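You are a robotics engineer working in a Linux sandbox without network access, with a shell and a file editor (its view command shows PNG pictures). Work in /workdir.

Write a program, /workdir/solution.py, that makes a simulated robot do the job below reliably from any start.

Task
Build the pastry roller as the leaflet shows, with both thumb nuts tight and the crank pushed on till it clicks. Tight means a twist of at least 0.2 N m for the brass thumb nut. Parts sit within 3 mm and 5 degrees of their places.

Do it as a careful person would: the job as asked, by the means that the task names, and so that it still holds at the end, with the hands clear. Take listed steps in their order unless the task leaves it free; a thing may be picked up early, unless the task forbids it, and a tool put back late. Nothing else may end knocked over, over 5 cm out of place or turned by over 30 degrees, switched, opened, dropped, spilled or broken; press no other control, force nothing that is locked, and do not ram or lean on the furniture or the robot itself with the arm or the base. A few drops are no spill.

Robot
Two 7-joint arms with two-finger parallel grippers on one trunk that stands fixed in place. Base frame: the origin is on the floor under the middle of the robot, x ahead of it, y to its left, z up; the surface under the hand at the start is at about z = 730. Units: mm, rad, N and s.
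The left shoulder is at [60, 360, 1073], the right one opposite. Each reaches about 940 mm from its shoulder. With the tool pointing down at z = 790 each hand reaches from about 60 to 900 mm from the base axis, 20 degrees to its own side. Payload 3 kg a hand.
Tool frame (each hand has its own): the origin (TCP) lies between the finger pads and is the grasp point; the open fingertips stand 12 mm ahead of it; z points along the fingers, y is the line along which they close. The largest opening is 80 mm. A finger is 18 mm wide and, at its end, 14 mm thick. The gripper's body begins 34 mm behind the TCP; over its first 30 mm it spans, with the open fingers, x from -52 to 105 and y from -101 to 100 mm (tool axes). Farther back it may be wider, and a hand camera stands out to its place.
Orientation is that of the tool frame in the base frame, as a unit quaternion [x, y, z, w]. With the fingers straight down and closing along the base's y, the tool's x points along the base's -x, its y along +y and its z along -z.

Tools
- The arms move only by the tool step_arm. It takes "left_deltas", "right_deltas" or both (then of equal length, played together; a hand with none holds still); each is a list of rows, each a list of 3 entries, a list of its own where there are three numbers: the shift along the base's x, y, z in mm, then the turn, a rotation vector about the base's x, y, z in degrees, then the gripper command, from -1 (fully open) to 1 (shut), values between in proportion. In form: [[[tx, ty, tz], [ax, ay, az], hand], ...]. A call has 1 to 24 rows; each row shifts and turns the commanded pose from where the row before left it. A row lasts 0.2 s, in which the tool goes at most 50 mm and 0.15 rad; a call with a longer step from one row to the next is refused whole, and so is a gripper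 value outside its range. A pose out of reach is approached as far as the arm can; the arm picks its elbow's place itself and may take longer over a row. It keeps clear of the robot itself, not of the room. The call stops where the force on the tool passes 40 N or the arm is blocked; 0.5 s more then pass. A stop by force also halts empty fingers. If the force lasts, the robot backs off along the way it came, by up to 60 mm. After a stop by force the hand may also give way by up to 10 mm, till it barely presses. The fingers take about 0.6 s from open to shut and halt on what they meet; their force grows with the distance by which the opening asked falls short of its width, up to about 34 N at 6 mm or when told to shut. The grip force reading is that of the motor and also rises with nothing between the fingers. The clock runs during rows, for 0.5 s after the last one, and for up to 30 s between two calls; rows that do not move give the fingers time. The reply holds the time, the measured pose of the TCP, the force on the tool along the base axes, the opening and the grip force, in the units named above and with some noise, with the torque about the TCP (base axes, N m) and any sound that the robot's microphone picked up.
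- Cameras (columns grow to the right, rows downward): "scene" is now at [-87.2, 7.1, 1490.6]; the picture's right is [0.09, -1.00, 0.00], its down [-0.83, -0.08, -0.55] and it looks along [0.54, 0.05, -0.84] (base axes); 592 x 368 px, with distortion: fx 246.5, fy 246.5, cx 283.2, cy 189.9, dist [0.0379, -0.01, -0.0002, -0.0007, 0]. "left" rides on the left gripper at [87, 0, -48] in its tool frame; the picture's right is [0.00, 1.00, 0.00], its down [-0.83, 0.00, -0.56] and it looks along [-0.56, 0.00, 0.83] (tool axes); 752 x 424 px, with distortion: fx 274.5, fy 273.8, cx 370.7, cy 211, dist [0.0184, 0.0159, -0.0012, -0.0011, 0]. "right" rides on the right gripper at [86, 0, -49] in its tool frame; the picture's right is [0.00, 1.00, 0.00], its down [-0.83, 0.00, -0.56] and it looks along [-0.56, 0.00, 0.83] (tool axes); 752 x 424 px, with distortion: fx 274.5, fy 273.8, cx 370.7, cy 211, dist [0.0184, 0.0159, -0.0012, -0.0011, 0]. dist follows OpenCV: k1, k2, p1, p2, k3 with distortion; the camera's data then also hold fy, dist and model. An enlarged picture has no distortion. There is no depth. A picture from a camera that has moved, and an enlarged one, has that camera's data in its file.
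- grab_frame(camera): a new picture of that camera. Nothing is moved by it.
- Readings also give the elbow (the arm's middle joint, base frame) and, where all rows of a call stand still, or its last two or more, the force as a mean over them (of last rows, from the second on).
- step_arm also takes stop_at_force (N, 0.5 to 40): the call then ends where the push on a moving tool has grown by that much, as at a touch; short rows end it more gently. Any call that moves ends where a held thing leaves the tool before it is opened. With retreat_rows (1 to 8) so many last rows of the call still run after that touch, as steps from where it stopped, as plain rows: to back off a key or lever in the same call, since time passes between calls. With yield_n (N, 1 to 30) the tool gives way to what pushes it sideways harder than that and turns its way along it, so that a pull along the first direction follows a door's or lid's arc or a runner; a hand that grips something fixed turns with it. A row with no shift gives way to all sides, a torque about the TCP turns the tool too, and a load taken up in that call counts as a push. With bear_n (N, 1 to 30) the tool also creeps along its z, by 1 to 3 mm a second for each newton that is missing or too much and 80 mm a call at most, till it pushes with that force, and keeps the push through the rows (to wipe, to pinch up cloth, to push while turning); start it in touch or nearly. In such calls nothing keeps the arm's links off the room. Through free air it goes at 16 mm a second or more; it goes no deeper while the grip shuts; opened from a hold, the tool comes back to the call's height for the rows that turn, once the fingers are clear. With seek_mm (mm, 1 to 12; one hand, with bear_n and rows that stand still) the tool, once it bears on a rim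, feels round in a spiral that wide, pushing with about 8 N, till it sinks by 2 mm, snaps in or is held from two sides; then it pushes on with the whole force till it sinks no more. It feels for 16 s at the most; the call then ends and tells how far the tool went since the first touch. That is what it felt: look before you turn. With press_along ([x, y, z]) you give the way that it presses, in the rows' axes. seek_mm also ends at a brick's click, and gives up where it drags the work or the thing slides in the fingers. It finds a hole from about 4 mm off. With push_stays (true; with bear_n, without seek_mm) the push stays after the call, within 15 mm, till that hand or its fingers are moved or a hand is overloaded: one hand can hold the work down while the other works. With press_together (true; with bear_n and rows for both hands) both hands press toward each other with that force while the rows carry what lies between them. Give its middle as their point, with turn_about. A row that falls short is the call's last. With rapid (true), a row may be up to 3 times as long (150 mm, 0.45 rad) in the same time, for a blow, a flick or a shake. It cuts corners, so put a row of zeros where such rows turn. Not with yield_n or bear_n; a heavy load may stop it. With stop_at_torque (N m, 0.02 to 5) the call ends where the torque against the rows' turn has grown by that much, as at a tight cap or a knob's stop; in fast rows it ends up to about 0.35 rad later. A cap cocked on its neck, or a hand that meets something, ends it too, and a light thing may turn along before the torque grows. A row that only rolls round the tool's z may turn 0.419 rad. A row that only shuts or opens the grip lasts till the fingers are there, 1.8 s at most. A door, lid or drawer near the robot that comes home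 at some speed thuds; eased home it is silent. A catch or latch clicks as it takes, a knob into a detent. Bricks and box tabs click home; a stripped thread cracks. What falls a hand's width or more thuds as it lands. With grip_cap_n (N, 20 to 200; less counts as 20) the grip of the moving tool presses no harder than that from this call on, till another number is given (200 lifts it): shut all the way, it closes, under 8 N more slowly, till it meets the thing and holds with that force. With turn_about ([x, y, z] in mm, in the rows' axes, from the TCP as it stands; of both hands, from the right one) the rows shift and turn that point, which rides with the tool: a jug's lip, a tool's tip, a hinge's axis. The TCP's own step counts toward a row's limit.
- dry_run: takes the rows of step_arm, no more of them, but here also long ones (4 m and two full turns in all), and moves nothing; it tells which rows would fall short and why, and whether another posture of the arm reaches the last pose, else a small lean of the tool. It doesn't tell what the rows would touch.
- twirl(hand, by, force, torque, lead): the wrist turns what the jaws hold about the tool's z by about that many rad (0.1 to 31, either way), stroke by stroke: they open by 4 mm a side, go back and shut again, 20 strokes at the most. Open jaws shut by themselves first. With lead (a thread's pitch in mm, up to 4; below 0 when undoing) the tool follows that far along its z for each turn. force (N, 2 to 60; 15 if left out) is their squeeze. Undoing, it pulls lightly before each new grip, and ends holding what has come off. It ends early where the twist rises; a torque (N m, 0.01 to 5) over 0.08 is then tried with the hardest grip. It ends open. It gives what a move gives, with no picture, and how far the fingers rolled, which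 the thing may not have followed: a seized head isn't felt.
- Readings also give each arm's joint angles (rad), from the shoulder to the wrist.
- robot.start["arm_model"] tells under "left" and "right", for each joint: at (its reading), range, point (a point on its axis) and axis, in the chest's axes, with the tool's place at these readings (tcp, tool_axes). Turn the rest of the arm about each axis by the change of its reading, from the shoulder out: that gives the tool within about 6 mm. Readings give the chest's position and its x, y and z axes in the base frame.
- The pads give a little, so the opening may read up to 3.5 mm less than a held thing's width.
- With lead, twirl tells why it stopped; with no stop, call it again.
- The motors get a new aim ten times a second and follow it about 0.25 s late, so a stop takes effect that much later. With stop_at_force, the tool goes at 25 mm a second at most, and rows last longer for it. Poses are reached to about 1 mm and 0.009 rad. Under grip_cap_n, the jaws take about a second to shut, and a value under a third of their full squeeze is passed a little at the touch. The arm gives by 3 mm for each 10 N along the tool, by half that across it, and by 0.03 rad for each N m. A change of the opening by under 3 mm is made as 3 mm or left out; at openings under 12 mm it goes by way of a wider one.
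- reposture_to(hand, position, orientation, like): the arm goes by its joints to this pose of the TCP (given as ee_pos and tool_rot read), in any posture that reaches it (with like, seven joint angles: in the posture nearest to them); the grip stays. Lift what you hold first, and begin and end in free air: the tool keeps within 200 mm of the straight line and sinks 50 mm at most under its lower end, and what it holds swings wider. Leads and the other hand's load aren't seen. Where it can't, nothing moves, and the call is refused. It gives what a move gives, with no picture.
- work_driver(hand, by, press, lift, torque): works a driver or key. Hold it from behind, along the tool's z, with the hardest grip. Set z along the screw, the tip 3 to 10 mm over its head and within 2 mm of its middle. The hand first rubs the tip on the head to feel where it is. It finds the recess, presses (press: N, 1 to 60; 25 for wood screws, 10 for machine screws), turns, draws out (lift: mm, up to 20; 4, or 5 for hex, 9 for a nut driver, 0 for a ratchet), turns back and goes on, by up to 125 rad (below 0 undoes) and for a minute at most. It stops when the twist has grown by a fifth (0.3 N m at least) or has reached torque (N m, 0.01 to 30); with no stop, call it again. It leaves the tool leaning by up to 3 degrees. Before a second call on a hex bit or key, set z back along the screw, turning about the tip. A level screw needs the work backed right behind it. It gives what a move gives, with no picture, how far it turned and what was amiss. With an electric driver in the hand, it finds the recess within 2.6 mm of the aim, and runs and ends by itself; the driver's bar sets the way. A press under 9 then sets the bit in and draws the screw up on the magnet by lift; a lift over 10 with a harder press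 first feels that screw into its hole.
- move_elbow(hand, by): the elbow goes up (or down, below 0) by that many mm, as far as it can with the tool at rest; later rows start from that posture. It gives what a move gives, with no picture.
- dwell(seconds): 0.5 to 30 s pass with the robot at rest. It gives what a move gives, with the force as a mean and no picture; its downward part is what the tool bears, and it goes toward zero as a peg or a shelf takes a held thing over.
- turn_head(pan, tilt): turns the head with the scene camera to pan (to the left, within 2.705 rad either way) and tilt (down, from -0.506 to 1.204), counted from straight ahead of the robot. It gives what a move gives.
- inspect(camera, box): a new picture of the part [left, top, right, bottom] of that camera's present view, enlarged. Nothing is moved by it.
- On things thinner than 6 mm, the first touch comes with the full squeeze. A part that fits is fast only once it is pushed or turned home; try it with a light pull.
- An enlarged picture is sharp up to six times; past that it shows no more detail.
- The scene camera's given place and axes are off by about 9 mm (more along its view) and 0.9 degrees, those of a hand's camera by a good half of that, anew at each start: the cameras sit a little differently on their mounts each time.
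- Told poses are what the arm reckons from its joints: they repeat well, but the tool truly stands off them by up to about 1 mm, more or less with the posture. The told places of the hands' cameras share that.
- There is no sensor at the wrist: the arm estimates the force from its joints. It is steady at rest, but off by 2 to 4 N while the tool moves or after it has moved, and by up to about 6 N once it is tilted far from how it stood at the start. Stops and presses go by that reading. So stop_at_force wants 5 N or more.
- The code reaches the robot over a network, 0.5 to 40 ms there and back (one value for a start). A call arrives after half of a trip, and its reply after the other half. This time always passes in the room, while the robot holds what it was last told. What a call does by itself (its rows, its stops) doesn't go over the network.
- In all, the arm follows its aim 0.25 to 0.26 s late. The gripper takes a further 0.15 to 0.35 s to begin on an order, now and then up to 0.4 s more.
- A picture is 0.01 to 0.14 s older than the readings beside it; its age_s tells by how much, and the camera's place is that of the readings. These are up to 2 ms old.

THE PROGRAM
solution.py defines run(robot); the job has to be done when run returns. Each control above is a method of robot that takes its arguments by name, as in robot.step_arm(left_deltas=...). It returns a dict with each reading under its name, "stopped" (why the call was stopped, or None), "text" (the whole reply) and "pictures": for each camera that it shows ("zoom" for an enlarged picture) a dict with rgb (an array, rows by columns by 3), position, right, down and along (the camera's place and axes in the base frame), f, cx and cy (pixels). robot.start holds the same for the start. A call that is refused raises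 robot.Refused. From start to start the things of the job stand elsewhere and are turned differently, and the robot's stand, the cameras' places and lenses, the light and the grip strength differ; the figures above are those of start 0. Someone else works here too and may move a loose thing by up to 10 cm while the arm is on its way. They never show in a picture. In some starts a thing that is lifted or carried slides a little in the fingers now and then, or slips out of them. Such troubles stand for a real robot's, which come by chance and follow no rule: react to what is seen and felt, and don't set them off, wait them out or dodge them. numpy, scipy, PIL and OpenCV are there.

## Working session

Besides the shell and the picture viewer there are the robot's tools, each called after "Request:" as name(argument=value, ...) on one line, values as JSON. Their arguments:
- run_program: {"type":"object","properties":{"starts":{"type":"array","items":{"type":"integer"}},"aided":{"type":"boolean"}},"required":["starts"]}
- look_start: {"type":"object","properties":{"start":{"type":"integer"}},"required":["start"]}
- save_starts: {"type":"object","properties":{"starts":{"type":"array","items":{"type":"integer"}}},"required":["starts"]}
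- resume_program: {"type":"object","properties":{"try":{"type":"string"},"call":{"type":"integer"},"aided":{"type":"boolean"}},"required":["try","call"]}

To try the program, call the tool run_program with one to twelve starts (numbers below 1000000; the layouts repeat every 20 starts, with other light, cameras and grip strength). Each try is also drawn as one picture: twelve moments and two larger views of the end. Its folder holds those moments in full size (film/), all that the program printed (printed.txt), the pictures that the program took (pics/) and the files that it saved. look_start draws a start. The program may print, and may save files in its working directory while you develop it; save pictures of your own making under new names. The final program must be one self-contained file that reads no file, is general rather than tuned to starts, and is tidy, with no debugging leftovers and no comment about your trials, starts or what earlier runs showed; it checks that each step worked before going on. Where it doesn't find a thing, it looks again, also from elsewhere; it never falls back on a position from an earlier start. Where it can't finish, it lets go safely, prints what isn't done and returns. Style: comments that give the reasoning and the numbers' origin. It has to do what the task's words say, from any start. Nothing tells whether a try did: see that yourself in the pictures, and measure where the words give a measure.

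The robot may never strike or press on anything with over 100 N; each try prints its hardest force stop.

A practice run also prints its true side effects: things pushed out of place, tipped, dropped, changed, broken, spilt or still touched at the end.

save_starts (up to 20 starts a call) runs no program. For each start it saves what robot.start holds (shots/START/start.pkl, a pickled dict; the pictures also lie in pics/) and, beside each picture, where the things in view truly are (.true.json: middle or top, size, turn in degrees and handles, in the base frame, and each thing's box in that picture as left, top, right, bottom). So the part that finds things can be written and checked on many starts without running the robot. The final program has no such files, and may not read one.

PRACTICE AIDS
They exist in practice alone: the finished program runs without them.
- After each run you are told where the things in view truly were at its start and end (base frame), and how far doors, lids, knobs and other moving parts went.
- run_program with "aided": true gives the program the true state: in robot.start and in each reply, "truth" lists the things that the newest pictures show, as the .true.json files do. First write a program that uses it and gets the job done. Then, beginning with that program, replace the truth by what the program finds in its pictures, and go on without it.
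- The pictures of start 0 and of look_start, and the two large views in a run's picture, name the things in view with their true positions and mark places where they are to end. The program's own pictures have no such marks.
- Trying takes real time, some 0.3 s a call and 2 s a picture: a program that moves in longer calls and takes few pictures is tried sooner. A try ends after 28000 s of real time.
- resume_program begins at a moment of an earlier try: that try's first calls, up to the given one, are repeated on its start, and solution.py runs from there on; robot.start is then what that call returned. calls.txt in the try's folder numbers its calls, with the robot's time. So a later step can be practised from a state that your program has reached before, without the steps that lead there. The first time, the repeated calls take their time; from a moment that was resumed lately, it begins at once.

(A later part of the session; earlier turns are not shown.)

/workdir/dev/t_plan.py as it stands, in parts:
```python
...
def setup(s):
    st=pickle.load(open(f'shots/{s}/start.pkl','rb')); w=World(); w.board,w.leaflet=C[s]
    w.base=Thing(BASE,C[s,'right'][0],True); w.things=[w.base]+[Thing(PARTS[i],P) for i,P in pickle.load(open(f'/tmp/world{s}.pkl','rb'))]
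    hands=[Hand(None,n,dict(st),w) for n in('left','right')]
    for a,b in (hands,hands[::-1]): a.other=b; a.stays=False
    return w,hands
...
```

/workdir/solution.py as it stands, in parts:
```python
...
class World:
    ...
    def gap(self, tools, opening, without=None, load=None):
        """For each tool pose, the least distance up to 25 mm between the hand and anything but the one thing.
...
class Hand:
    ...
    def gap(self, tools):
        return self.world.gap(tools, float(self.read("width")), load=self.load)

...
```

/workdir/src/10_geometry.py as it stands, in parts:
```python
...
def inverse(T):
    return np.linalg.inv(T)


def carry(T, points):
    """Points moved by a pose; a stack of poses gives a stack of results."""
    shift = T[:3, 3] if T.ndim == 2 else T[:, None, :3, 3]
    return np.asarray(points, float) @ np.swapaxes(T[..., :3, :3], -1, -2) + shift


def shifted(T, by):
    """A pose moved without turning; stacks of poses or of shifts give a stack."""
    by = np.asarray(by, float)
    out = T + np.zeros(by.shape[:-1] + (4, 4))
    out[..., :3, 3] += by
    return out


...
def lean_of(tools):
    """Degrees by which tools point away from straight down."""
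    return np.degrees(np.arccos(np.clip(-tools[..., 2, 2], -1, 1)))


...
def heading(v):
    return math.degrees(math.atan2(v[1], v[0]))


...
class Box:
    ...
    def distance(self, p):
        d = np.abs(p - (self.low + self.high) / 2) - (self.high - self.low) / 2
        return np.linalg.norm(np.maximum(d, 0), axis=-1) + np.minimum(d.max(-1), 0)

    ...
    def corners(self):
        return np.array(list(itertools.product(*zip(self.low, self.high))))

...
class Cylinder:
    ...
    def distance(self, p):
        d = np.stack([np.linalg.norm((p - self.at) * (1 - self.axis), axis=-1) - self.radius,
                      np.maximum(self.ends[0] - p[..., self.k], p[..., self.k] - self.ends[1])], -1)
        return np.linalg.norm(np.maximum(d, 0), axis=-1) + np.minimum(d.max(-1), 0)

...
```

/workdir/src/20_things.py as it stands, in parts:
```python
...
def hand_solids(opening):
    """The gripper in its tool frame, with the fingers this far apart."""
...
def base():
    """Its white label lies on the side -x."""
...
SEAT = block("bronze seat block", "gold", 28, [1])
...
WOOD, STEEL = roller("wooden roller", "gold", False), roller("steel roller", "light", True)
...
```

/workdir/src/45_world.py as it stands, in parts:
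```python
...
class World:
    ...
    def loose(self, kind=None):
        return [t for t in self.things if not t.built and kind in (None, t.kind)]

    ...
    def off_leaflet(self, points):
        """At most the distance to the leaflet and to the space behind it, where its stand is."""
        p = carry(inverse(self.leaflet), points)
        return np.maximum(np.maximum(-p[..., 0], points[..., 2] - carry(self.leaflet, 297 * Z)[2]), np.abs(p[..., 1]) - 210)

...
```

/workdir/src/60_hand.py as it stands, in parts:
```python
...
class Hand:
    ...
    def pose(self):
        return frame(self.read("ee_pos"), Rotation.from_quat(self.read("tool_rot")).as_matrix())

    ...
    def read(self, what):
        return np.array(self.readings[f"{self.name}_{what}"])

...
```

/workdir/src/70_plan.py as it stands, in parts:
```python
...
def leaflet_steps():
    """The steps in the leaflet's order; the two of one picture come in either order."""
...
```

```bash
cd /workdir; cat src/50_arm.py src/60_hand.py
```

```text
# ---------------------------------------------------------------- the arms' kinematics


class Arm:
    """Postures of one arm, worked out from the model that the robot tells.

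    Of the many postures for a tool pose only one is used: that with joints 3 and 5 nearest to zero,
    which keeps the elbow upright and so away from the wall and the other arm.
    """

    STIFF = np.diag([0, 0, 1.0, 0, 1.0, 0, 0])
    # Balls around the links and their housings: foot, column, shoulder, upper arm, elbow, forearm (two),
    # wrist, last link (two) and hand.
    RADII = np.array([90, 70, 115, 80, 105, 80, 85, 115, 65, 85, 105.0])

    def __init__(self, model, chest):
        self.at = np.array(model["at"])
        self.low, self.high = np.array(model["range"]).T
        self.points = carry(chest, model["point"])
        self.axes = unit(np.array(model["axis"]) @ chest[:3, :3].T)
        self.tool = chest @ frame(model["tcp"], Rotation.from_matrix(np.transpose(model["tool_axes"])).as_matrix())
        self.shoulder = self.points[0]

    def forward(self, q):
        """For a stack of postures: the tool's poses, and a point and the direction of each joint's axis."""
        T, points, axes = np.tile(np.eye(4), (len(q), 1, 1)), [], []
        for point, axis, change in zip(self.points, self.axes, (q - self.at).T[..., None, None]):
            points.append(T[:, :3, :3] @ point + T[:, :3, 3])
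            axes.append(T[:, :3, :3] @ axis)
            K = np.zeros((4, 4))
            K[:3] = np.column_stack([np.cross(np.eye(3), axis), np.cross(point, axis)])
            T = T @ (np.eye(4) + np.sin(change) * K + (1 - np.cos(change)) * (K @ K))
        return T @ self.tool, np.stack(points, 1), np.stack(axes, 1)

    def solve(self, tools):
        """The posture for each tool pose, and how far in rad it stays from the joints' ends (below 0: none)."""
        out = tools[:, :3, 3] - 207 * tools[:, :3, 2] - self.shoulder       # the wrist is 207 mm behind the TCP
        q = np.tile([0, 0.2, 0, 2.1, 0, 0.84, 0], (len(tools), 1))
        q[:, 0] = np.arctan2(out[:, 1], out[:, 0]) * np.sign(self.axes[0, 2])
        now, _, axes = self.forward(q)
        x = tools[:, :3, 0]
        q[:, 6] = np.arctan2((np.cross(now[:, :3, 0], x) * axes[:, 6]).sum(1), (now[:, :3, 0] * x).sum(1))
        q, reached = self.approach(q, tools, self.STIFF)
        q[:, 6] = (q[:, 6] - self.low[6]) % (2 * np.pi) + self.low[6]
        return q, self.slack(q, reached)

    def follow(self, q, tools):
        """Where short straight moves take the joints: the robot then turns them as little as it can."""
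        q, reached = self.approach(q, tools, np.zeros((7, 7)))
        return q, self.slack(q, reached)

    def slack(self, q, reached):
        return np.where(reached, np.minimum(q - self.low, self.high - q).min(1), -1.0)

    def approach(self, q, tools, stiff):
        for _ in range(30):
            now, points, axes = self.forward(q)
            # Lengths count in units of 300 mm, about a link, so that they weigh like the angles.
            miss = np.hstack([(tools - now)[:, :3, 3] / 300, rotvec(tools[:, :3, :3] @ now[:, :3, :3].transpose(0, 2, 1))])
            J = np.concatenate([np.cross(axes, now[:, None, :3, 3] - points) / 300, axes], 2)
            step = np.linalg.solve(J @ J.transpose(0, 2, 1) + 1e-4 * (stiff + np.eye(7)),
                                   J @ miss[..., None] - 1e-4 * (q @ stiff)[..., None])[..., 0]
            q = q + step / np.maximum(1, np.abs(step).max(1, keepdims=True) / 0.25)
            if np.abs(step).max() < 1e-3:
                break
        return q, np.abs(miss).max(1) < 2e-3

    def balls(self, q):
        tools, points, _ = self.forward(q)
        shoulder, elbow, wrist = (points[:, k] for k in (0, 3, 5))
        tip, along = tools[:, :3, 3], tools[:, :3, 2]
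        return np.stack([shoulder - 270 * Z, shoulder - 140 * Z, shoulder, (shoulder + elbow) / 2, elbow,
                         (2 * elbow + wrist) / 3, (elbow + 2 * wrist) / 3, wrist,
                         tip - 245 * along, tip - 155 * along, tip - 70 * along], 1)

# ---------------------------------------------------------------- moving and looking


class Hand:
    """One arm with its gripper and camera."""

    SLACK = 0.08        # rad kept from the joints' ends, where the robot would swing its elbow out
    LEAN = 62           # degrees from straight down beyond which the gripper's body would lie on the bench
    ROOM = 2.0          # mm kept from things when grasping: the errors of a picture and of a pose

    def __init__(self, robot, name, readings, world):
        self.robot, self.name, self.readings, self.world = robot, name, readings, world
        self.arm = Arm(readings["arm_model"][name], frame(readings["chest position"], np.transpose(readings["chest axes"])))
        self.side = 1 if name == "left" else -1
        self.home = self.arm.solve(frame((390, 400 * self.side + 20, 1090), downward(0))[None])[0][0]
        self.aim, self.opening, self.other = self.pose, 80.0, None
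        self.stays = True                       # if not, it goes home whenever the other hand travels
        self.held, self.grip = None, None       # the thing in the fingers, and its pose in the tool's frame
        self.base = None                        # the base's pose as this arm reckons it
        self.mount = np.eye(4)
        self.lens = View(readings["pictures"][name], self.mount)
        self.camera = inverse(self.pose) @ self.lens.told

    @property
    def pose(self):
        return frame(self.read("ee_pos"), Rotation.from_quat(self.read("tool_rot")).as_matrix())

    @property
    def load(self):
        return (self.held.kind.shape, self.grip) if self.held else None

    def read(self, what):
        return np.array(self.readings[f"{self.name}_{what}"])

    def call(self, control, **arguments):
        try:
            reply = getattr(self.robot, control)(**arguments)
        except self.robot.Refused as why:
            raise Trouble(f"{control} was refused: {why}")
        self.readings.update(reply)
        return reply

    # ---- short straight moves

    def rows(self, target, step):
        shift, turning = np.split(gap_between(self.aim, target), 2)
        n = max(1, math.ceil(np.linalg.norm(shift) / step), math.ceil(np.linalg.norm(turning) / 0.1))
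        return [[(shift / n).tolist(), np.degrees(turning / n).tolist(), 1 - self.opening / 40]] * n

    def move(self, target, step=25.0, feel=None):
        """Go straight to a pose. With feel, stop at a touch of that many N and tell whether there was one."""
        rows, options = self.rows(target, step), {"stop_at_force": feel} if feel else {}
        for first in range(0, len(rows), 24):
            reply = self.call("step_arm", **{f"{self.name}_deltas": rows[first:first + 24]}, **options)
            if reply["stopped"]:
                self.aim = self.pose
                if feel and "as much as was asked" in reply["stopped"]:
                    return True
                raise Trouble(reply["stopped"])
        self.aim = target
        if np.linalg.norm(self.pose[:3, 3] - target[:3, 3]) > 10:
            self.aim = self.pose
            raise Trouble(f"the {self.name} hand didn't get where it was sent")
        return False

    def correct(self, wanted):
        """Bring the measured pose to the wanted one, whatever the arm sags under its load."""
        self.move(nudged(self.aim, gap_between(self.pose, wanted)), 10)

    def set_opening(self, width):
        """0 shuts with the full squeeze."""
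        self.opening = min(width, 80.0)
        self.move(self.aim)

    # ---- longer ways, joint by joint

    def arm_gap(self, q):
        """For each posture, the room left between the links and the furniture, the roller and the robot itself."""
        balls, radii = self.arm.balls(q), Arm.RADII
        others = self.other.arm.balls((self.other.read("joint angles") if self.other.stays else self.other.home)[None])
        apart = lambda a, b: np.linalg.norm(a[:, :, None] - b[:, None], axis=3)
        gaps = [(apart(balls[:, 3:], others) - radii[3:, None] - radii).min((1, 2)) - 15,
                (apart(balls[:, 7:], balls[:, :3]) - radii[7:, None] - radii[:3]).min((1, 2)) + 15]
        if self.world.leaflet is not None:
            gaps.append((self.world.off_room(balls[:, 3:-1]) - radii[3:-1]).min(1))
        if self.world.base:
            frame_box = Box((-30, 30), (-105, 85), (0, LONG_ROD))
            gaps.append((frame_box.distance(carry(inverse(self.world.base.pose), balls[:, 3:-1])) - radii[3:-1]).min(1))
        return np.min(gaps, 0)

    def postures(self, tools):
        """A posture for each tool pose and its cost: infinite without one, higher near the joints' ends."""
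        q, slack = self.arm.solve(tools)
        return q, self.posture_cost(q, slack)

    def posture_cost(self, q, slack):
        cost = 0.15 / np.maximum(slack, 0.01) + 0.5 * (q[:, [2, 4]] ** 2).sum(1) + 0.5 * np.maximum(q[:, 1], 0) ** 2
        return np.where((slack > self.SLACK) & (self.arm_gap(q) > 0), cost, np.inf)

    def straight(self, stages, opening, without=None):
        """Rate straight moves, given as stacks of poses from first to last: the first postures, and the costs."""
        lean = lean_of(stages[0])
        gaps, q, cost = np.where(lean < self.LEAN, 25.0, 0), np.zeros((len(lean), 7)), np.full(len(lean), np.inf)
        for tools in stages[::-1]:
            ok = gaps > self.ROOM
            if ok.any():
                gaps[ok] = np.minimum(gaps[ok], self.world.gap(tools[ok], opening, without))
        ok = gaps > self.ROOM
        if ok.any():
            q[ok], first = self.postures(stages[0][ok])
            last = self.posture_cost(*self.arm.follow(q[ok], stages[-1][ok]))
            cost[ok] = np.maximum(first, last) + 4 / gaps[ok] + (lean[ok] / 25) ** 2
        return q, cost

    def gap(self, tools):
        return self.world.gap(tools, float(self.read("width")), load=self.load)

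    def free_between(self, a, b):
        """Whether the hand keeps 12 mm from everything, or nearly as much as it has at the way's ends."""
        q = span(a, b, 0.03)
        if self.arm_gap(q).min() < min(self.arm_gap(q[:1])[0], 0) - 3:
            return False
        gaps = self.gap(self.arm.forward(q)[0])
        along = np.linalg.norm(q - a, axis=1)
        return bool(np.all(gaps > np.minimum(12, np.minimum(gaps[0] + 40 * along, gaps[-1] + 40 * along[::-1]) - 1)))

    def stairs(self, q):
        """Postures over this one, ever higher and at last drawn toward the home pose."""
        tool = self.arm.forward(q[None])[0][0]
        outward = unit((tool[:3, 3] - self.arm.shoulder) * [1, 1, 0])
        inward = (self.arm.shoulder + 450 * outward - tool[:3, 3]) * [1, 1, 0]
        steps = [q]
        for rise, drawn in ((30, 0), (60, 0), (100, 0), (140, 0.05), (180, 0.1), (230, 0.3), (290, 0.6)):
            if tool[2, 3] + rise < 1150:
                for share in (drawn, drawn + 0.3):
                    higher, slack = self.arm.follow(steps[-1][None], shifted(tool, [rise * Z + share * inward]))
                    if slack[0] > 0.03 and self.free_between(steps[-1], higher[0]):
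                        steps.append(higher[0])
                        break
        return steps

    def way_to(self, goal):
        """The lowest free way: up some stairs, across, perhaps by way of the home pose, and down again."""
        start = self.read("joint angles")
        if self.free_between(start, goal):
            return [goal]
        up, down = self.stairs(start), self.stairs(goal)
        for middle in ([], [self.home]):
            for i, j in sorted(itertools.product(range(len(up)), range(len(down))), key=lambda p: max(p) + sum(p)):
                across = [up[i], *middle, down[j]]
                if all(self.free_between(a, b) for a, b in zip(across, across[1:])):
                    return self.straightened(up[:i + 1] + middle + down[j::-1])
        raise Trouble(f"the {self.name} arm has no free way")

    def straightened(self, way):
        kept, i = [], 0
        while i < len(way) - 1:
            i = next(j for j in range(len(way) - 1, i, -1) if j == i + 1 or self.free_between(way[i], way[j]))
            kept.append(way[i])
        return kept

    def travel(self, goal):
        """Go to a posture, in stages short enough for the robot to take them as they were checked."""
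        if not self.other.stays:
            self.other.park()
        for q in self.way_to(goal):
            for stage in span(self.read("joint angles"), q, 2.0)[1:]:
                self.reposture(stage)

    def reposture(self, q):
        tool = self.arm.forward(q[None])[0][0]
        reply = self.call("reposture_to", hand=self.name, position=tool[:3, 3].tolist(), like=q.tolist(),
                          orientation=Rotation.from_matrix(tool[:3, :3]).as_quat().tolist())
        self.aim = self.pose if reply["stopped"] else tool
        if reply["stopped"]:
            raise Trouble(reply["stopped"])

    def park(self):
        if np.abs(self.read("joint angles") - self.home).max() > 0.3:
            self.travel(self.home)

    # ---- pictures

    def picture(self, points=None):
        """An undistorted picture, enlarged as far as the points allow, up to four times."""
        lens, tool = self.lens, self.pose
        lens.told = tool @ self.camera
        low, high = np.zeros(2), lens.size.astype(float)
        if points is not None:
            uv = np.clip(lens.project(points), 0, lens.size)
            half = lens.size * np.clip(((np.ptp(uv, axis=0) + 16) / lens.size).max(), 0.25, 1) / 2
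            middle = np.clip((uv.min(0) + uv.max(0)) / 2, half, lens.size - half)
            low, high = middle - half, middle + half
        box = [*np.maximum(low, 0).tolist(), *np.minimum(high, lens.size).tolist()]
        reply = self.call("inspect", camera=self.name, box=box)
        fingers = Shape(hand_solids(float(self.read("width")))[:7], step=50.0)
        return View(reply["pictures"]["zoom"], self.mount, [(fingers, tool)])

    def vantages(self, point, distances):
        """Free postures from which the camera looks at a point: postures, tool poses and costs."""
        tools = []
        for distance, yaw, lean in itertools.product(distances, range(0, 360, 20), (34, 20, 5, -10)):
            R = downward(yaw, lean)
            tools.append(frame(point - R @ carry(self.camera, distance * Z), R))
        tools = np.array(tools)
        q, cost = self.postures(tools)
        keep = np.isfinite(cost)
        keep[keep] = self.gap(tools[keep]) > 15
        return q[keep], tools[keep], cost[keep]
```

```bash
cd /workdir; cat src/70_plan.py; cat dev/t_plan.py; cat dev/x_collect.py; cat dev/build.py
```

```text
# ---------------------------------------------------------------- the leaflet's steps, and plans for them


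class Step:
    """One part's place, in the base's frame.

    places: the poses that count as in place. way: the side from which the part comes in.
    looks: how far out on that side it is lined up by eye; at the first it is clear of the roller.
    let_go: how far out it may be let go.
    """

    def __init__(self, kind, side, places, looks, let_go, way=Z):
        self.kind, self.name, self.thing, self.done = kind, f"{side} {kind.name}".strip(), None, False
        self.places = np.array([place @ twin for place in places for twin in kind.twins])
        self.looks, self.let_go, self.way = looks, let_go, way

    def outward(self, world):
        return world.base.pose[:3, :3] @ self.way

    def stages(self, tools, world):
        return [shifted(tools, out * self.outward(world)) for out in span(self.looks[0], self.let_go, 20)]


def leaflet_steps():
    """The steps in the leaflet's order; the two of one picture come in either order."""
    over_rods = LONG_ROD + 8

    def blocks(kind, bottom):
        # 15 mm down both rods a block can only slide home; the hand can't follow it there for the rods.
        middle = bottom + kind.shape.skin[:, 2].max()
        return [Step(kind, side, [frame((0, y, middle), turn(Z, 90))], [over_rods - bottom], SHORT_ROD - 15 - bottom)
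                for side, y in (("left", 70), ("right", -70))]

    def between(kind, axle):
        # A roller has 1 mm of play at each end, so it is lined up again 6 mm over the blocks.
        return [Step(kind, "", [frame((0, 0, axle))], [over_rods + 20 - axle, 26], 1)]

    wood, steel, plate = BASE_TOP + 28, BASE_TOP + 28 + 41.5, BASE_TOP + 28 + 41.5 + 26
    # A nut slips 9 mm over the rod's tip before its thread takes, 11 mm short of the plate.
    nuts = [Step(NUT, side, [frame((x, y, plate + 15.5))], [over_rods - plate - 5.5], 12)
            for side, x, y in (("left", -20, 70), ("right", 20, -70))]
    # The crank goes 17.5 mm over the shaft. It is pushed on lying level and then swings down by itself.
    level = [frame((0, -86, steel), turn(Y, side + roll)) for side in (0, 180) for roll in (-20, -10, 0, 10, 20)]
    return [blocks(SEAT, BASE_TOP), between(WOOD, wood), blocks(SPACER, wood), between(STEEL, steel), blocks(COVER, steel),
            [Step(PLATE, "", [frame((0, 0, plate))], [over_rods - plate], 1)], nuts, [Step(CRANK, "", level, [26], 2, -Y)]]


class Way:
    """A way to take a thing, and, once planned, the step that it goes to or None if it is only laid elsewhere."""

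    BACK = 45       # mm before the grasp, where the hand looks once more

    def __init__(self, hand, thing, grasp, opening, posture, cost):
        self.hand, self.thing, self.grasp, self.opening, self.posture, self.cost = hand, thing, grasp, opening, posture, cost
        self.step = None


def ways_to_take(hand, thing):
    ways = []
    for width in {g.width for g in thing.kind.grasps}:
        grasps = [g for g in thing.kind.grasps if g.width == width]
        for spare, worse in ((16, 0), (8, 1)):
            if grasps:
                tools = thing.pose @ np.array([g.pose for g in grasps])
                q, cost = hand.straight([backed(tools, d) for d in (Way.BACK, 20, 0)], width + spare, thing)
                ways += [Way(hand, thing, g, width + spare, p, c + g.cost + worse) for g, p, c in zip(grasps, q, cost) if c < np.inf]
                grasps = [g for g, c in zip(grasps, cost) if c == np.inf]
    return ways


def cheapest(hand, tools, costs, openings, stages, without=None):
    """Of many tool poses, with costs so far, the best for a straight move: its index, first posture and whole cost."""
    leans = lean_of(tools)
    least = costs + (leans / 25) ** 2
    order = [k for k in least.argsort() if leans[k] < Hand.LEAN]
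    best = (None, None, np.inf)
    for chunk in (np.array(order[k:k + 96]) for k in range(0, min(len(order), 2000), 96)):
        if least[chunk[0]] + 1 > best[2]:
            break
        for opening in set(openings[chunk]):
            some = chunk[openings[chunk] == opening]
            q, cost = hand.straight(stages(tools[some]), opening, without)
            k = (cost + costs[some]).argmin()
            if cost[k] + costs[some[k]] < best[2]:
                best = some[k], q[k], cost[k] + costs[some[k]]
    return best


def plan_seating(hand, step, grasps, costs, without=None):
    """The best of these grasps for putting a part in: its index, the part's place, the posture before it, the cost."""
    world, n = hand.world, len(step.places)
    tools = (world.base.pose @ step.places)[None] @ np.array([g.pose for g in grasps])[:, None]
    openings = np.repeat([g.width + 12 for g in grasps], n)
    k, q, cost = cheapest(hand, tools.reshape(-1, 4, 4), np.repeat(costs, n), openings, lambda T: step.stages(T, world), without)
    return (None, None, None, cost) if k is None else (k // n, step.places[k % n], q, cost)


def free_spots(world, thing):
    """A few roomy spots on the board, well within both arms' reach; the rollers' chocks take up its left end."""
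    radius = thing.kind.shape.radius
    spots = carry(world.board, grid(span(radius - 165, 165 - radius, 25), span(radius - 395, 170 - radius, 25), 0).reshape(-1, 3))
    skins = np.vstack([t.skin[::4] for t in world.things if t is not thing])
    room = np.linalg.norm(spots[:, None, :2] - skins[:, :2], axis=2).min(1) - radius
    cost = np.where(room > 5, 60 / np.clip(room, 5, 100), np.inf) + np.linalg.norm(spots[:, :2] - (500, -150), axis=1) / 200
    chosen = []
    while len(chosen) < 4 and cost.min() < np.inf:
        chosen.append((spots[cost.argmin()], cost.min()))
        cost[np.linalg.norm(spots - chosen[-1][0], axis=1) < 70] = np.inf
    return chosen


def plan_laying(hand, thing, step, grasps, costs):
    """The best of these grasps for laying a thing down as near as can be to how it is built in.

    Returns the grasp's index, the thing's pose, the posture over it and the cost.
    """
    kind, world, lies = thing.kind, hand.world, []
    rests = {(rest @ twin)[2].round(2).tobytes(): rest @ twin for rest, _ in kind.rests for twin in kind.twins}.values()
    for (k, grasp), rest, tilt in itertools.product(enumerate(grasps), rests, (0, -10, 10)):
        # Let go 10 degrees off, a block or a nut still drops on the face that is down.
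        R = turn(rest[:3, :3] @ grasp.pose[:3, 1], tilt) @ rest[:3, :3]
        lean = lean_of(frame(R=R) @ grasp.pose)
        if lean < Hand.LEAN:
            upset = math.degrees(math.acos(np.clip((step.places[:, 2, :3] @ rest[2, :3]).max(), -1, 1)))
            lies.append((costs[k] + upset / 10 + abs(tilt) / 10 + (lean / 25) ** 2, k, R, (lean / 25) ** 2))
    options = []
    for cost, k, R, counted in sorted(lies, key=lambda lie: lie[0]):
        lie = frame(-(kind.shape.skin @ R[2]).min() * Z, R)
        corners = np.vstack([s.corners() for s in hand_solids(grasps[k].width + 12)])
        if carry(lie @ grasps[k].pose, corners)[:, 2].min() > Hand.ROOM and len(options) < 12:
            options.append((cost - counted, k, lie))
    options = [(cost + extra, k, frame(spot, turn(Z, yaw)) @ lie)
               for (spot, extra), (cost, k, lie), yaw in itertools.product(free_spots(world, thing), options, range(0, 360, 20))]
    if not options:
        return None, None, None, np.inf
    costs, ks, poses = map(np.array, zip(*options))
    # Turned as it will be built in, it needs the least of the wrist afterwards.
    costs += 1.5 - np.einsum("aij,bij->ab", poses[:, :3, :3], step.places[:, :3, :3]).max(1) / 2
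    tools, openings = poses @ np.array([grasps[k].pose for k in ks]), np.array([grasps[k].width + 12 for k in ks])
    i, q, cost = cheapest(hand, tools, costs, openings, lambda T: [shifted(T, up * Z) for up in (30, 0)], thing)
    return (None, None, None, cost) if i is None else (ks[i], poses[i], q, cost)


def plan(hands, things, steps):
    """The best way to get one of the things into one of the steps, or else nearer to that."""
    direct, ways = [], [ways for thing in things for hand in hands if (ways := ways_to_take(hand, thing))]
    for some, step in itertools.product(ways, steps):
        if step.kind is CRANK:      # only on its hub can it be pushed, and only the right arm is on that side
            some = [w for w in some if w.grasp.cost == 0 and w.hand.side < 0]
        if some:
            k, _, _, cost = plan_seating(some[0].hand, step, [w.grasp for w in some], [w.cost for w in some], some[0].thing)
            if k is not None:
                direct.append((cost, some[k], step))
    if direct:
        _, way, way.step = min(direct, key=lambda d: d[0])
        return way
    aside = [(*plan_laying(some[0].hand, some[0].thing, steps[0], [w.grasp for w in some], [w.cost for w in some]), some) for some in ways]
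    k, _, _, cost, some = min(aside, key=lambda a: a[3], default=(None,) * 5)
    if k is None:
        raise Trouble(f"no hand can get at the {steps[0].kind.name}")
    return some[k]
exec(open('dev/data.py').read()); exec(open('src/70_plan.py').read())
C=pickle.load(open('dev/cal.pkl','rb'))
def setup(s):
    st=pickle.load(open(f'shots/{s}/start.pkl','rb')); w=World(); w.board,w.leaflet=C[s]
    w.base=Thing(BASE,C[s,'right'][0],True); w.things=[w.base]+[Thing(PARTS[i],P) for i,P in pickle.load(open(f'/tmp/world{s}.pkl','rb'))]
    hands=[Hand(None,n,dict(st),w) for n in('left','right')]
    for a,b in (hands,hands[::-1]): a.other=b; a.stays=False
    return w,hands
def play(w,hands,groups):
    out=[]
    for steps in groups:
        steps=list(steps)
        for tries in range(6):
            if not steps: break
            try: way=plan(hands,w.loose(steps[0].kind),steps)
            except Trouble as e: out.append('!!'+str(e)); return out
            th=way.thing; tool=th.pose@way.grasp.pose
            d=f"{th.kind.name[:5]}:{way.hand.name[0]}{way.grasp.width:.0f}/{lean_of(tool):.0f}"
            if way.step:
                k,place,q,c=plan_seating(way.hand,way.step,[way.grasp],[0],th); th.pose=w.base.pose@place; th.built=True; steps.remove(way.step)
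                out.append(d+f">{lean_of(th.pose@way.grasp.pose):.0f}({way.cost+c:.0f})")
            else:
                k,P,q,c=plan_laying(way.hand,th,steps[0],[way.grasp],[0]); th.pose=laid_flat(th.kind,P,w); out.append('ASIDE '+d+f" {P[:2,3].round()} up{angle(P[:3,2],Z):.0f}")
        if steps: out.append('!!STUCK')
    return out
if __name__=='__main__':
  for s in map(int,sys.argv[1:]):
    t0=time.time(); w,hands=setup(s); print(s,' '.join(play(w,hands,leaflet_steps())),f'{time.time()-t0:.0f}s',flush=True)

import pickle,time
def run(robot):
    np.set_printoptions(precision=2,suppress=True,linewidth=200)
    readings=dict(robot.start); world=World()
    L,R=hands=[Hand(robot,n,readings,world) for n in('left','right')]
    L.other,R.other=R,L
    pics=[]; truth={}
    def note():
        for t in readings.get('truth',[]): truth[(t['name'],tuple(np.round(np.array(t['centre'])/8)))]=t
    note()
    def shot(h,tag,pts=None):
        v=h.picture(pts); note()
        pics.append(dict(hand=h.name,tag=tag,pic={**readings['pictures']['zoom'],'rgb':cv2.imencode('.png',readings['pictures']['zoom']['rgb'])[1]},tool=h.pose,width=float(h.read('width'))))
    for h in hands:
        h.move(shifted(h.aim,[-40,0,1110-h.aim[2,3]]),45)
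    for lean in (25,-5):
        for h in hands:
            h.reposture(h.arm.solve(frame((450,200*h.side,1110),downward(0,lean))[None])[0][0])
        for h in hands: shot(h,'over')
    T={t['name']:t for t in truth.values()}
    world.board=frame((*T['green prep board']['centre'][:2],738))
    l=T.get('roller leaflet',dict(centre=[world.board[0,3]+305,50,0],yaw=-90)); world.leaflet=frame((*l['centre'][:2],730),turn(Z,l['yaw']+90))@frame((-96.5,0,0))
    world.base=Thing(BASE,frame((*T['roller base']['centre'][:2],738))); world.things.append(world.base)
    for h in hands: h.park()
    worst=0
    for h in hands:
        t0=time.time(); c0=readings['clock']
        point=carry(world.base.pose,(0,0,50))
        q,tools,cost=h.vantages(point,(220,340))
        key=np.c_[tools[:,:3,:3].reshape(-1,9),np.linalg.norm(tools[:,:3,3]-point,axis=1)/100]
        chosen=[cost.argmin()]
        while len(chosen)<8:
            d=np.linalg.norm(key[:,None]-key[chosen],axis=2).min(1); chosen.append((d-0.3*cost).argmax())
        for k in sorted(chosen,key=lambda k:q[k,6]):
            try: h.travel(q[k])
            except Trouble as e: print('T',e,q[k],tools[k,:3,3]); continue
            worst=max(worst,np.abs(h.read('joint angles')-q[k]).max())
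            shot(h,'cal',carry(world.base.pose,BASE.shape.skin))
        t1=time.time(); c1=readings['clock']
        ys=(350,150) if h.side>0 else (-50,-250,-420)
        for i,y in enumerate(ys):
            for x in (-95,105)[::1 if i%2 else -1]:
                point=carry(world.board,(x,y,10))
                q,tools,cost=h.vantages(point,(310,))
                along=(tools@h.camera)[:,:3,2]; right=(tools@h.camera)[:,:3,0]
                k=(cost+20*(1+along[:,2])+3*np.abs(right[:,0])+0.3*np.abs(q-h.read('joint angles')).sum(1)).argmin()
                try: h.travel(q[k])
                except Trouble as e: print('T',e,q[k],tools[k,:3,3]); continue
                worst=max(worst,np.abs(h.read('joint angles')-q[k]).max())
                shot(h,'survey',point+np.array([[a*125,b*220,0] for a in(-1,1) for b in(-1,1)]))
        h.park()
        print(h.name,round(t1-t0),round(c1-c0),round(time.time()-t1),round(readings['clock']-c1),'worst',round(worst,3))
    pickle.dump(dict(pics=pics,truth=list(truth.values())),open('data.pkl','wb'))
import glob,sys
def core(upto='99'):
    return ''.join(open(f).read()+'\n' for f in sorted(glob.glob('/workdir/src/*.py')) if f.split('/')[-1][:2]<=upto)
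if __name__=='__main__':
    upto=sys.argv[1] if len(sys.argv)>1 else '99'
    s=core(upto)+''.join(open(f).read() for f in sys.argv[2:])
    open('/workdir/solution.py','w').write(s.rstrip()+'\n'); compile(s,'solution.py','exec'); print(len(s.splitlines()),'lines')
```

```bash
cd /workdir; cat dev/data.py dev/t_parts.py dev/t_show.py dev/h1.py; ls runs; ls /tmp/world* | wc -l; ls runs/018*| head -30
```

```text
import sys,pickle,glob,time
sys.path.insert(0,'/workdir/dev')
from build import core
exec(core('69'))
np.set_printoptions(precision=2,suppress=True,linewidth=200)
def path(s):
    return 'runs/014_start0/data.pkl' if s==0 else (f'runs/018_start{s}/data.pkl' if s==9 or s>12 else f'runs/015_start{s}/data.pkl')
def load(s):
    D=pickle.load(open(path(s),'rb'))
    mounts={'left':np.eye(4),'right':np.eye(4)}; V={}
    for p in D['pics']:
        pic={**p['pic'],'rgb':cv2.imdecode(p['pic']['rgb'],cv2.IMREAD_COLOR)}
        v=View(pic,mounts[p['hand']],[(Shape(hand_solids(p['width'])[:7],step=50.0),p['tool'])]); v.hand=p['hand']
        V.setdefault(p['tag'],[]).append(v)
    T={}
    for t in D['truth']:
        if not any(np.linalg.norm(np.subtract(o['centre'],t['centre']))<12 for o in T.get(t['name'],[])): T.setdefault(t['name'],[]).append(t)
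    return V,mounts,T
def draw(view,items,up=1,col=(0,0,255)):
    im=cv2.resize(view.rgb.astype(np.uint8),None,fx=up,fy=up,interpolation=cv2.INTER_CUBIC)
    for s,T in items:
        _,uv,_=view.edges_of(s,T)
        for u,v in (uv+.5)*up-.5: cv2.circle(im,(int(u*16),int(v*16)),12,col,-1,cv2.LINE_AA,4)
    return im
def save(ims,cols,out='/tmp/a.png',width=None):
    if width: ims=[cv2.resize(i,(width,round(i.shape[0]*width/i.shape[1])),interpolation=cv2.INTER_AREA) for i in ims]
    ims=list(ims)+[np.zeros_like(ims[0])]*(-len(ims)%cols)
    cv2.imwrite(out,np.vstack([np.hstack(ims[i:i+cols]) for i in range(0,len(ims),cols)])[...,::-1])
def loadcal(s):
    V,m,T=load(s); C=pickle.load(open('dev/cal.pkl','rb'))
    for h in m: m[h][:]=C[s,h][1]
    return V,m,T,C[s][0],C[s,'right'][0]
exec(open('dev/data.py').read())
NAMES={SEAT:'bronze seat block',SPACER:'white spacer block',COVER:'black cover block',WOOD:'wooden roller',STEEL:'steel drive roller',PLATE:'red top plate',NUT:'brass thumb nut',CRANK:'roller crank'}
MID={STEEL:(0,-10.5,0),PLATE:(0,0,12),CRANK:(26.7,-33,0)}
import os; VERB=os.environ.get('V')
C=pickle.load(open('dev/cal.pkl','rb'))
for s in map(int,sys.argv[1:]) if len(sys.argv)>1 else range(20):
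    V,m,T,B,A=loadcal(s); t0=time.time(); LOG=[]
    w=World(); w.board=find_board(V['over']); w.leaflet=C[s][1]; w.base=Thing(BASE,A); w.things=[w.base]
    find_parts(V['survey'],w,{k:k.count for k in PARTS})
    out=[]; good=[]; bad=[]
    def err(K,P):
        c=carry(P,MID.get(K,(0,0,0))); t=min(T[NAMES[K]],key=lambda t:np.linalg.norm(c-t['centre'])); return c-t['centre'],t
    for th in w.things[1:]:
        e,t=err(th.kind,th.pose); tilt=angle(th.pose[:3,2],Z)
        if np.abs(e).max()>2.5 or (th.kind not in(WOOD,STEEL,CRANK) and abs(tilt-t['tilt'])>3): out.append(f"{th.kind.name[:6]} {e.round()} tilt {tilt:.0f}/{t['tilt']}")
    for K,P,e,ti,seed in LOG:
        (good if np.abs(err(K,P)[0]).max()<8 else bad).append((round(float(e),2),round(float(ti),2),K.name[:5]))
    print(s,len(w.things)-1,f'{time.time()-t0:.0f}s',out,'good',min(good),min(good,key=lambda g:g[1]),'bad',len(bad),sorted(bad)[::-1][:2],flush=True)
    pickle.dump([(PARTS.index(t.kind),t.pose) for t in w.things[1:]],open(f'/tmp/world{s}.pkl','wb'))
exec(open('dev/data.py').read())
ims=[]
for a in sys.argv[1:]:
    s,k=a.split(':'); s=int(s); K=globals()[k]
    V,m,T,B,A=loadcal(s); W=[(PARTS[i],P) for i,P in pickle.load(open(f'/tmp/world{s}.pkl','rb'))]
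    for kk,P in W:
        if kk is K and (P[2,2]<0.995 or K.count==1):
            for v in best_views(V['survey'],P[:3,3]):
                uv=v.project(P[:3,3]); r=int(1.2*K.shape.radius*v.scale(P[:3,3]))
                for it in ([],[(K.shape,P)]):
                    im=cv2.getRectSubPix(draw(v,it,3),(6*r,6*r),tuple(map(float,uv*3+1)))
                    ims.append(cv2.resize(im,(260,260),interpolation=cv2.INTER_AREA))
save(ims,6)
import numpy as np, pickle, math
from scipy.spatial.transform import Rotation as Rot
def Rz(a): return Rot.from_euler('z',a,degrees=True).as_matrix()
def Ry(a): return Rot.from_euler('y',a,degrees=True).as_matrix()
def Rx(a): return Rot.from_euler('x',a,degrees=True).as_matrix()
DOWN=np.diag([-1.,1,-1])
CAM=np.array([87,0,-48.]); AL=np.array([-0.563,0,0.8265])
def O(yaw=0,lean=0,side=0): return Rz(yaw)@Ry(lean)@Rx(side)@DOWN
def brief(r): return {k:v for k,v in r.items() if k not in ('pictures','truth','text') and not any(w in k for w in ('chest','head pan','elbow','joint','ee_pos','tool_rot'))}
class B:
    def __init__(s,robot):
        s.r=robot; s.last=robot.start; s.grip={'left':-1,'right':-1}; s.log=[]; s.pics=[]; s.v=False
    def pose(s,h):
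        return np.array(s.last[h+'_ee_pos']),Rot.from_quat(s.last[h+'_tool_rot']).as_matrix()
    def move(s,h,p,R=None,grip=None,step=40,**kw):
        p0,R0=s.pose(h); q0=s.last[h+'_joint angles']
        if R is None: R=R0
        if grip is not None: s.grip[h]=grip
        rv=Rot.from_matrix(R@R0.T).as_rotvec(); d=np.array(p)-p0
        n=int(max(1,math.ceil(np.linalg.norm(d)/step),math.ceil(np.linalg.norm(rv)/0.14)))
        rows=[[(d/n).tolist(),np.degrees(rv/n).tolist(),s.grip[h]]]*n
        for i in range(0,n,24):
            s.last=s.r.step_arm(**{h+'_deltas':rows[i:i+24]},**kw)
            if s.last['stopped']: print('STOP',s.last['stopped']); break
        p1,R1=s.pose(h)
        s.log.append(dict(h=h,q0=q0,p0=p0,R0=R0,p=np.array(p,float),R=R,n=n,q1=s.last[h+'_joint angles'],p1=p1,R1=R1,el=s.last[h+'_elbow']))
        if s.v or np.linalg.norm(p1-p)>3: print('move',h,np.round(p,1),'err',np.round(p1-p,1),np.round(np.degrees(Rot.from_matrix(R1@R.T).as_rotvec()),2),s.last[h+'_ft_force'],s.last[h+'_width'],[(k,v) for k,v in s.last.items() if 'reach' in k or 'sound' in k])
        return s.last
    def aim(s,h,t,R,dist):
        p=np.array(t)-R@(CAM+AL*dist)
        s.move(h,p,R)
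    def zoom(s,h,z,c=(370.7,211),tag=''):
        w,hh=376/z,212/z; c=(min(max(c[0],w),752-w),min(max(c[1],hh),424-hh))
        pic=s.r.inspect(camera=h,box=[c[0]-w,c[1]-hh,c[0]+w,c[1]+hh])['pictures']['zoom']
        pic.update(hand=h,tag=tag,tcp=s.pose(h)); s.pics.append(pic)
        return pic
    def save(s): pickle.dump(dict(log=s.log,pics=s.pics,start={k:v for k,v in s.r.start.items()}),open('data.pkl','wb'))
def say(tag,r,h):
    print(tag,r[h+'_ee_pos'],'F',r[h+'_ft_force'],'w',r[h+'_width'],r[h+'_gripper_force'],{k:v for k,v in brief(r).items() if not k.startswith(('left_','right_','clock')) and v is not None})
def grip(b,h,w):
    b.grip[h]=1-w/40 if w>0 else 1
    b.last=b.r.step_arm(**{h+'_deltas':[[[0,0,0],[0,0,0],b.grip[h]]]}); say('grip',b.last,h)
def pick(b,h,p,yaw,w,lean=0):
    b.move(h,[p[0],p[1],930],O(yaw,lean),grip=1-w/40); b.move(h,[p[0],p[1],p[2]+40]); b.move(h,p,step=15); grip(b,h,0)
    b.zoom(h,1,tag='gripped')
    b.move(h,[p[0],p[1],930]); b.zoom(h,2,(370,320),tag='held')
def put(b,h,xy,z0,z1,yaw,w,lean=0):
    b.move(h,[xy[0],xy[1],930],O(yaw,lean)); b.move(h,[xy[0],xy[1],z0],O(yaw,lean));b.move(h,[xy[0],xy[1],z0],O(yaw,lean)); b.zoom(h,2,(370,290),tag='hover')
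    b.move(h,[xy[0],xy[1],z1],O(yaw,lean),step=5,stop_at_force=12); say('down',b.last,h)
    grip(b,h,w); b.move(h,[xy[0],xy[1],930]); say('up',b.last,h); b.zoom(h,1.3,tag='after')
002_start0
003_start0
004_start0
005_start0
006_start0
007_start0
008_start0
009_start0
010_start0
011_start0
012_start0
013_start0
014_start0
015_start1
015_start10
015_start11
015_start12
015_start2
015_start3
015_start4
015_start5
015_start6
015_start7
015_start8
015_start9
016_start13
016_start14
016_start15
016_start16
016_start17
016_start18
016_start19
016_start9
017_start9
018_start13
018_start14
018_start15
018_start16
018_start17
018_start18
018_start19
018_start9
20
runs/018_start13:
calls.txt
data.pkl
film
film.png
pics
printed.txt
solution.py

runs/018_start14:
calls.txt
data.pkl
film
film.png
pics
printed.txt
solution.py

runs/018_start15:
calls.txt
data.pkl
film
film.png
pics
printed.txt
solution.py

runs/018_start16:
calls.txt
data.pkl
```

View /workdir/start0/pics/000_scene.png

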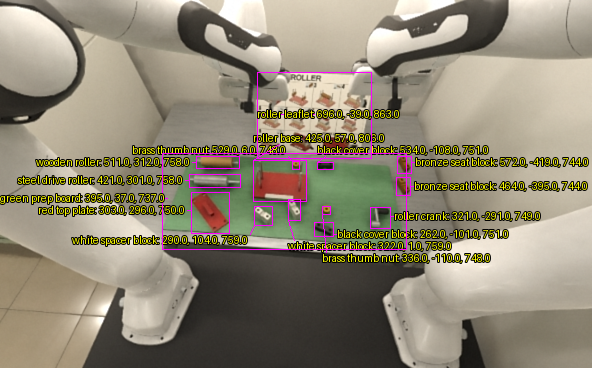

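View /workdir/start0/pics/000_right.png

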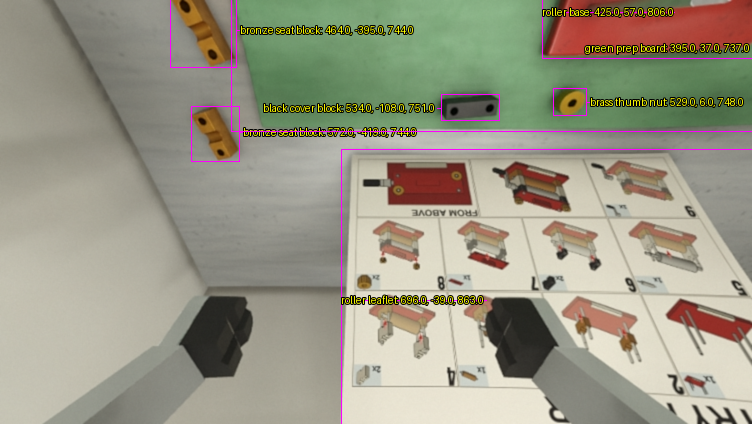

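```bash
cd /workdir; export OMP_NUM_THREADS=1; cat > /tmp/d1.py <<'E'
import sys; sys.argv=['x']
__name__='x'
exec(open('dev/t_plan.py').read())
w,hands=setup(0)
G=leaflet_steps()
for st in G[0]:
    th=w.loose(SEAT)[0]; th.pose=w.base.pose@st.places[0]; th.built=True
st=G[1][0]
def gaps(tool,op):
    out=[]
    for s in hand_solids(op):
        out.append(min(s.distance(carry(inverse(tool),t.skin)).min() for t in w.things if t.built))
    return np.round(out,1)
for g in WOOD.grasps:
    tool=shifted(w.base.pose@st.places[0]@g.pose,Z)
    print(round(float(lean_of(tool))),(inverse(w.base.pose)@tool)[:3,0].round(2),gaps(tool,52))
E
python /tmp/d1.py
```

```text
30 [ 0.    0.87 -0.5 ] [ 17.7  32.7  40.   17.7  32.7  40.   22.1 -18.6  38.8  11.1  17. ]
30 [-0.   -0.87  0.5 ] [ 17.7  32.7  40.   17.7  32.7  40.   22.1 -18.6   0.1  41.   12.6]
20 [ 0.    0.94 -0.34] [18.2 34.8 42.8 18.2 34.8 42.8 29.5  0.1 33.7 11.1 14.1]
20 [-0.   -0.94  0.34] [18.2 34.8 42.8 18.2 34.8 42.8 29.5  0.1  0.1 24.5  3.6]
10 [ 0.    0.98 -0.17] [19.2 36.7 45.4 19.2 36.7 45.4 37.9 17.9 22.9 11.1  9.1]
10 [-0.   -0.98  0.17] [19.2 36.7 45.4 19.2 36.7 45.4 37.9 17.9  0.9 13.   3.6]
0 [ 0.  1. -0.] [20.5 38.5 47.5 20.5 38.5 47.5 47.1 34.1 13.7 11.1  4.1]
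0 [-0. -1.  0.] [20.5 38.5 47.5 20.5 38.5 47.5 47.1 34.1 13.7 11.1  4.1]
10 [0.   0.98 0.17] [19.2 36.7 45.4 19.2 36.7 45.4 37.9 17.9  0.9 13.   3.6]
10 [-0.   -0.98 -0.17] [19.2 36.7 45.4 19.2 36.7 45.4 37.9 17.9 22.9 11.1  9.1]
20 [0.   0.94 0.34] [18.2 34.8 42.8 18.2 34.8 42.8 29.5  0.1  0.1 24.5  3.6]
20 [-0.   -0.94 -0.34] [18.2 34.8 42.8 18.2 34.8 42.8 29.5  0.1 33.7 11.1 14.1]
30 [0.   0.87 0.5 ] [ 17.7  32.7  40.   17.7  32.7  40.   22.1 -18.6   0.1  41.   12.6]
30 [-0.   -0.87 -0.5 ] [ 17.7  32.7  40.   17.7  32.7  40.   22.1 -18.6  38.8  11.1  17. ]
```

```bash
cd /workdir; export OMP_NUM_THREADS=1; cat > /tmp/d2.py <<'E'
import sys; sys.argv=['x']
__name__='x'
exec(open('dev/t_plan.py').read())
for s in range(20):
    w,hands=setup(s)
    out=[]
    for K in (WOOD,STEEL):
        th=w.loose(K)[0]
        g=[g for g in K.grasps if lean_of(th.pose@g.pose)<3]
        tools=np.array([th.pose@x.pose for x in g])
        pr=carry(tools,np.vstack([x.corners() for x in hand_solids(56)]))
        out.append(f"{carry(inverse(w.board),th.place).round()} yaw {heading(th.pose[:3,1]):.0f} leaf {w.off_leaflet(pr).min(1).round()} gap {w.gap(tools,56,th).round()}")
    print(s,*out,'L',carry(inverse(w.board),w.leaflet[:3,3]).round(),round(heading(w.leaflet[:3,1])))
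E
python /tmp/d2.py
```

```text
0 [120. 279.  18.] yaw 90 leaf [101. 106.] gap [10. 10.] [ 30. 278.  18.] yaw 90 leaf [107. 107.] gap [7. 7.] L [216. -69.  -4.] 90
1 [120. 275.  15.] yaw 90 leaf [12. 12.] gap [4. 4.] [ 30. 275.  15.] yaw 90 leaf [90. 90.] gap [9. 9.] L [198.  78.  -3.] 88
2 [116. 280.  23.] yaw 90 leaf [16. 16.] gap [8. 8.] [ 27. 280.  22.] yaw 90 leaf [91. 91.] gap [8. 8.] L [214.  54.  -0.] 92Traceback (most recent call last):
  File "/tmp/d2.py", line 11, in <module>
    pr=carry(tools,np.vstack([x.corners() for x in hand_solids(56)]))
  File "<string>", line 46, in carry
IndexError: too many indices for array: array is 1-dimensional, but 3 were indexed
```

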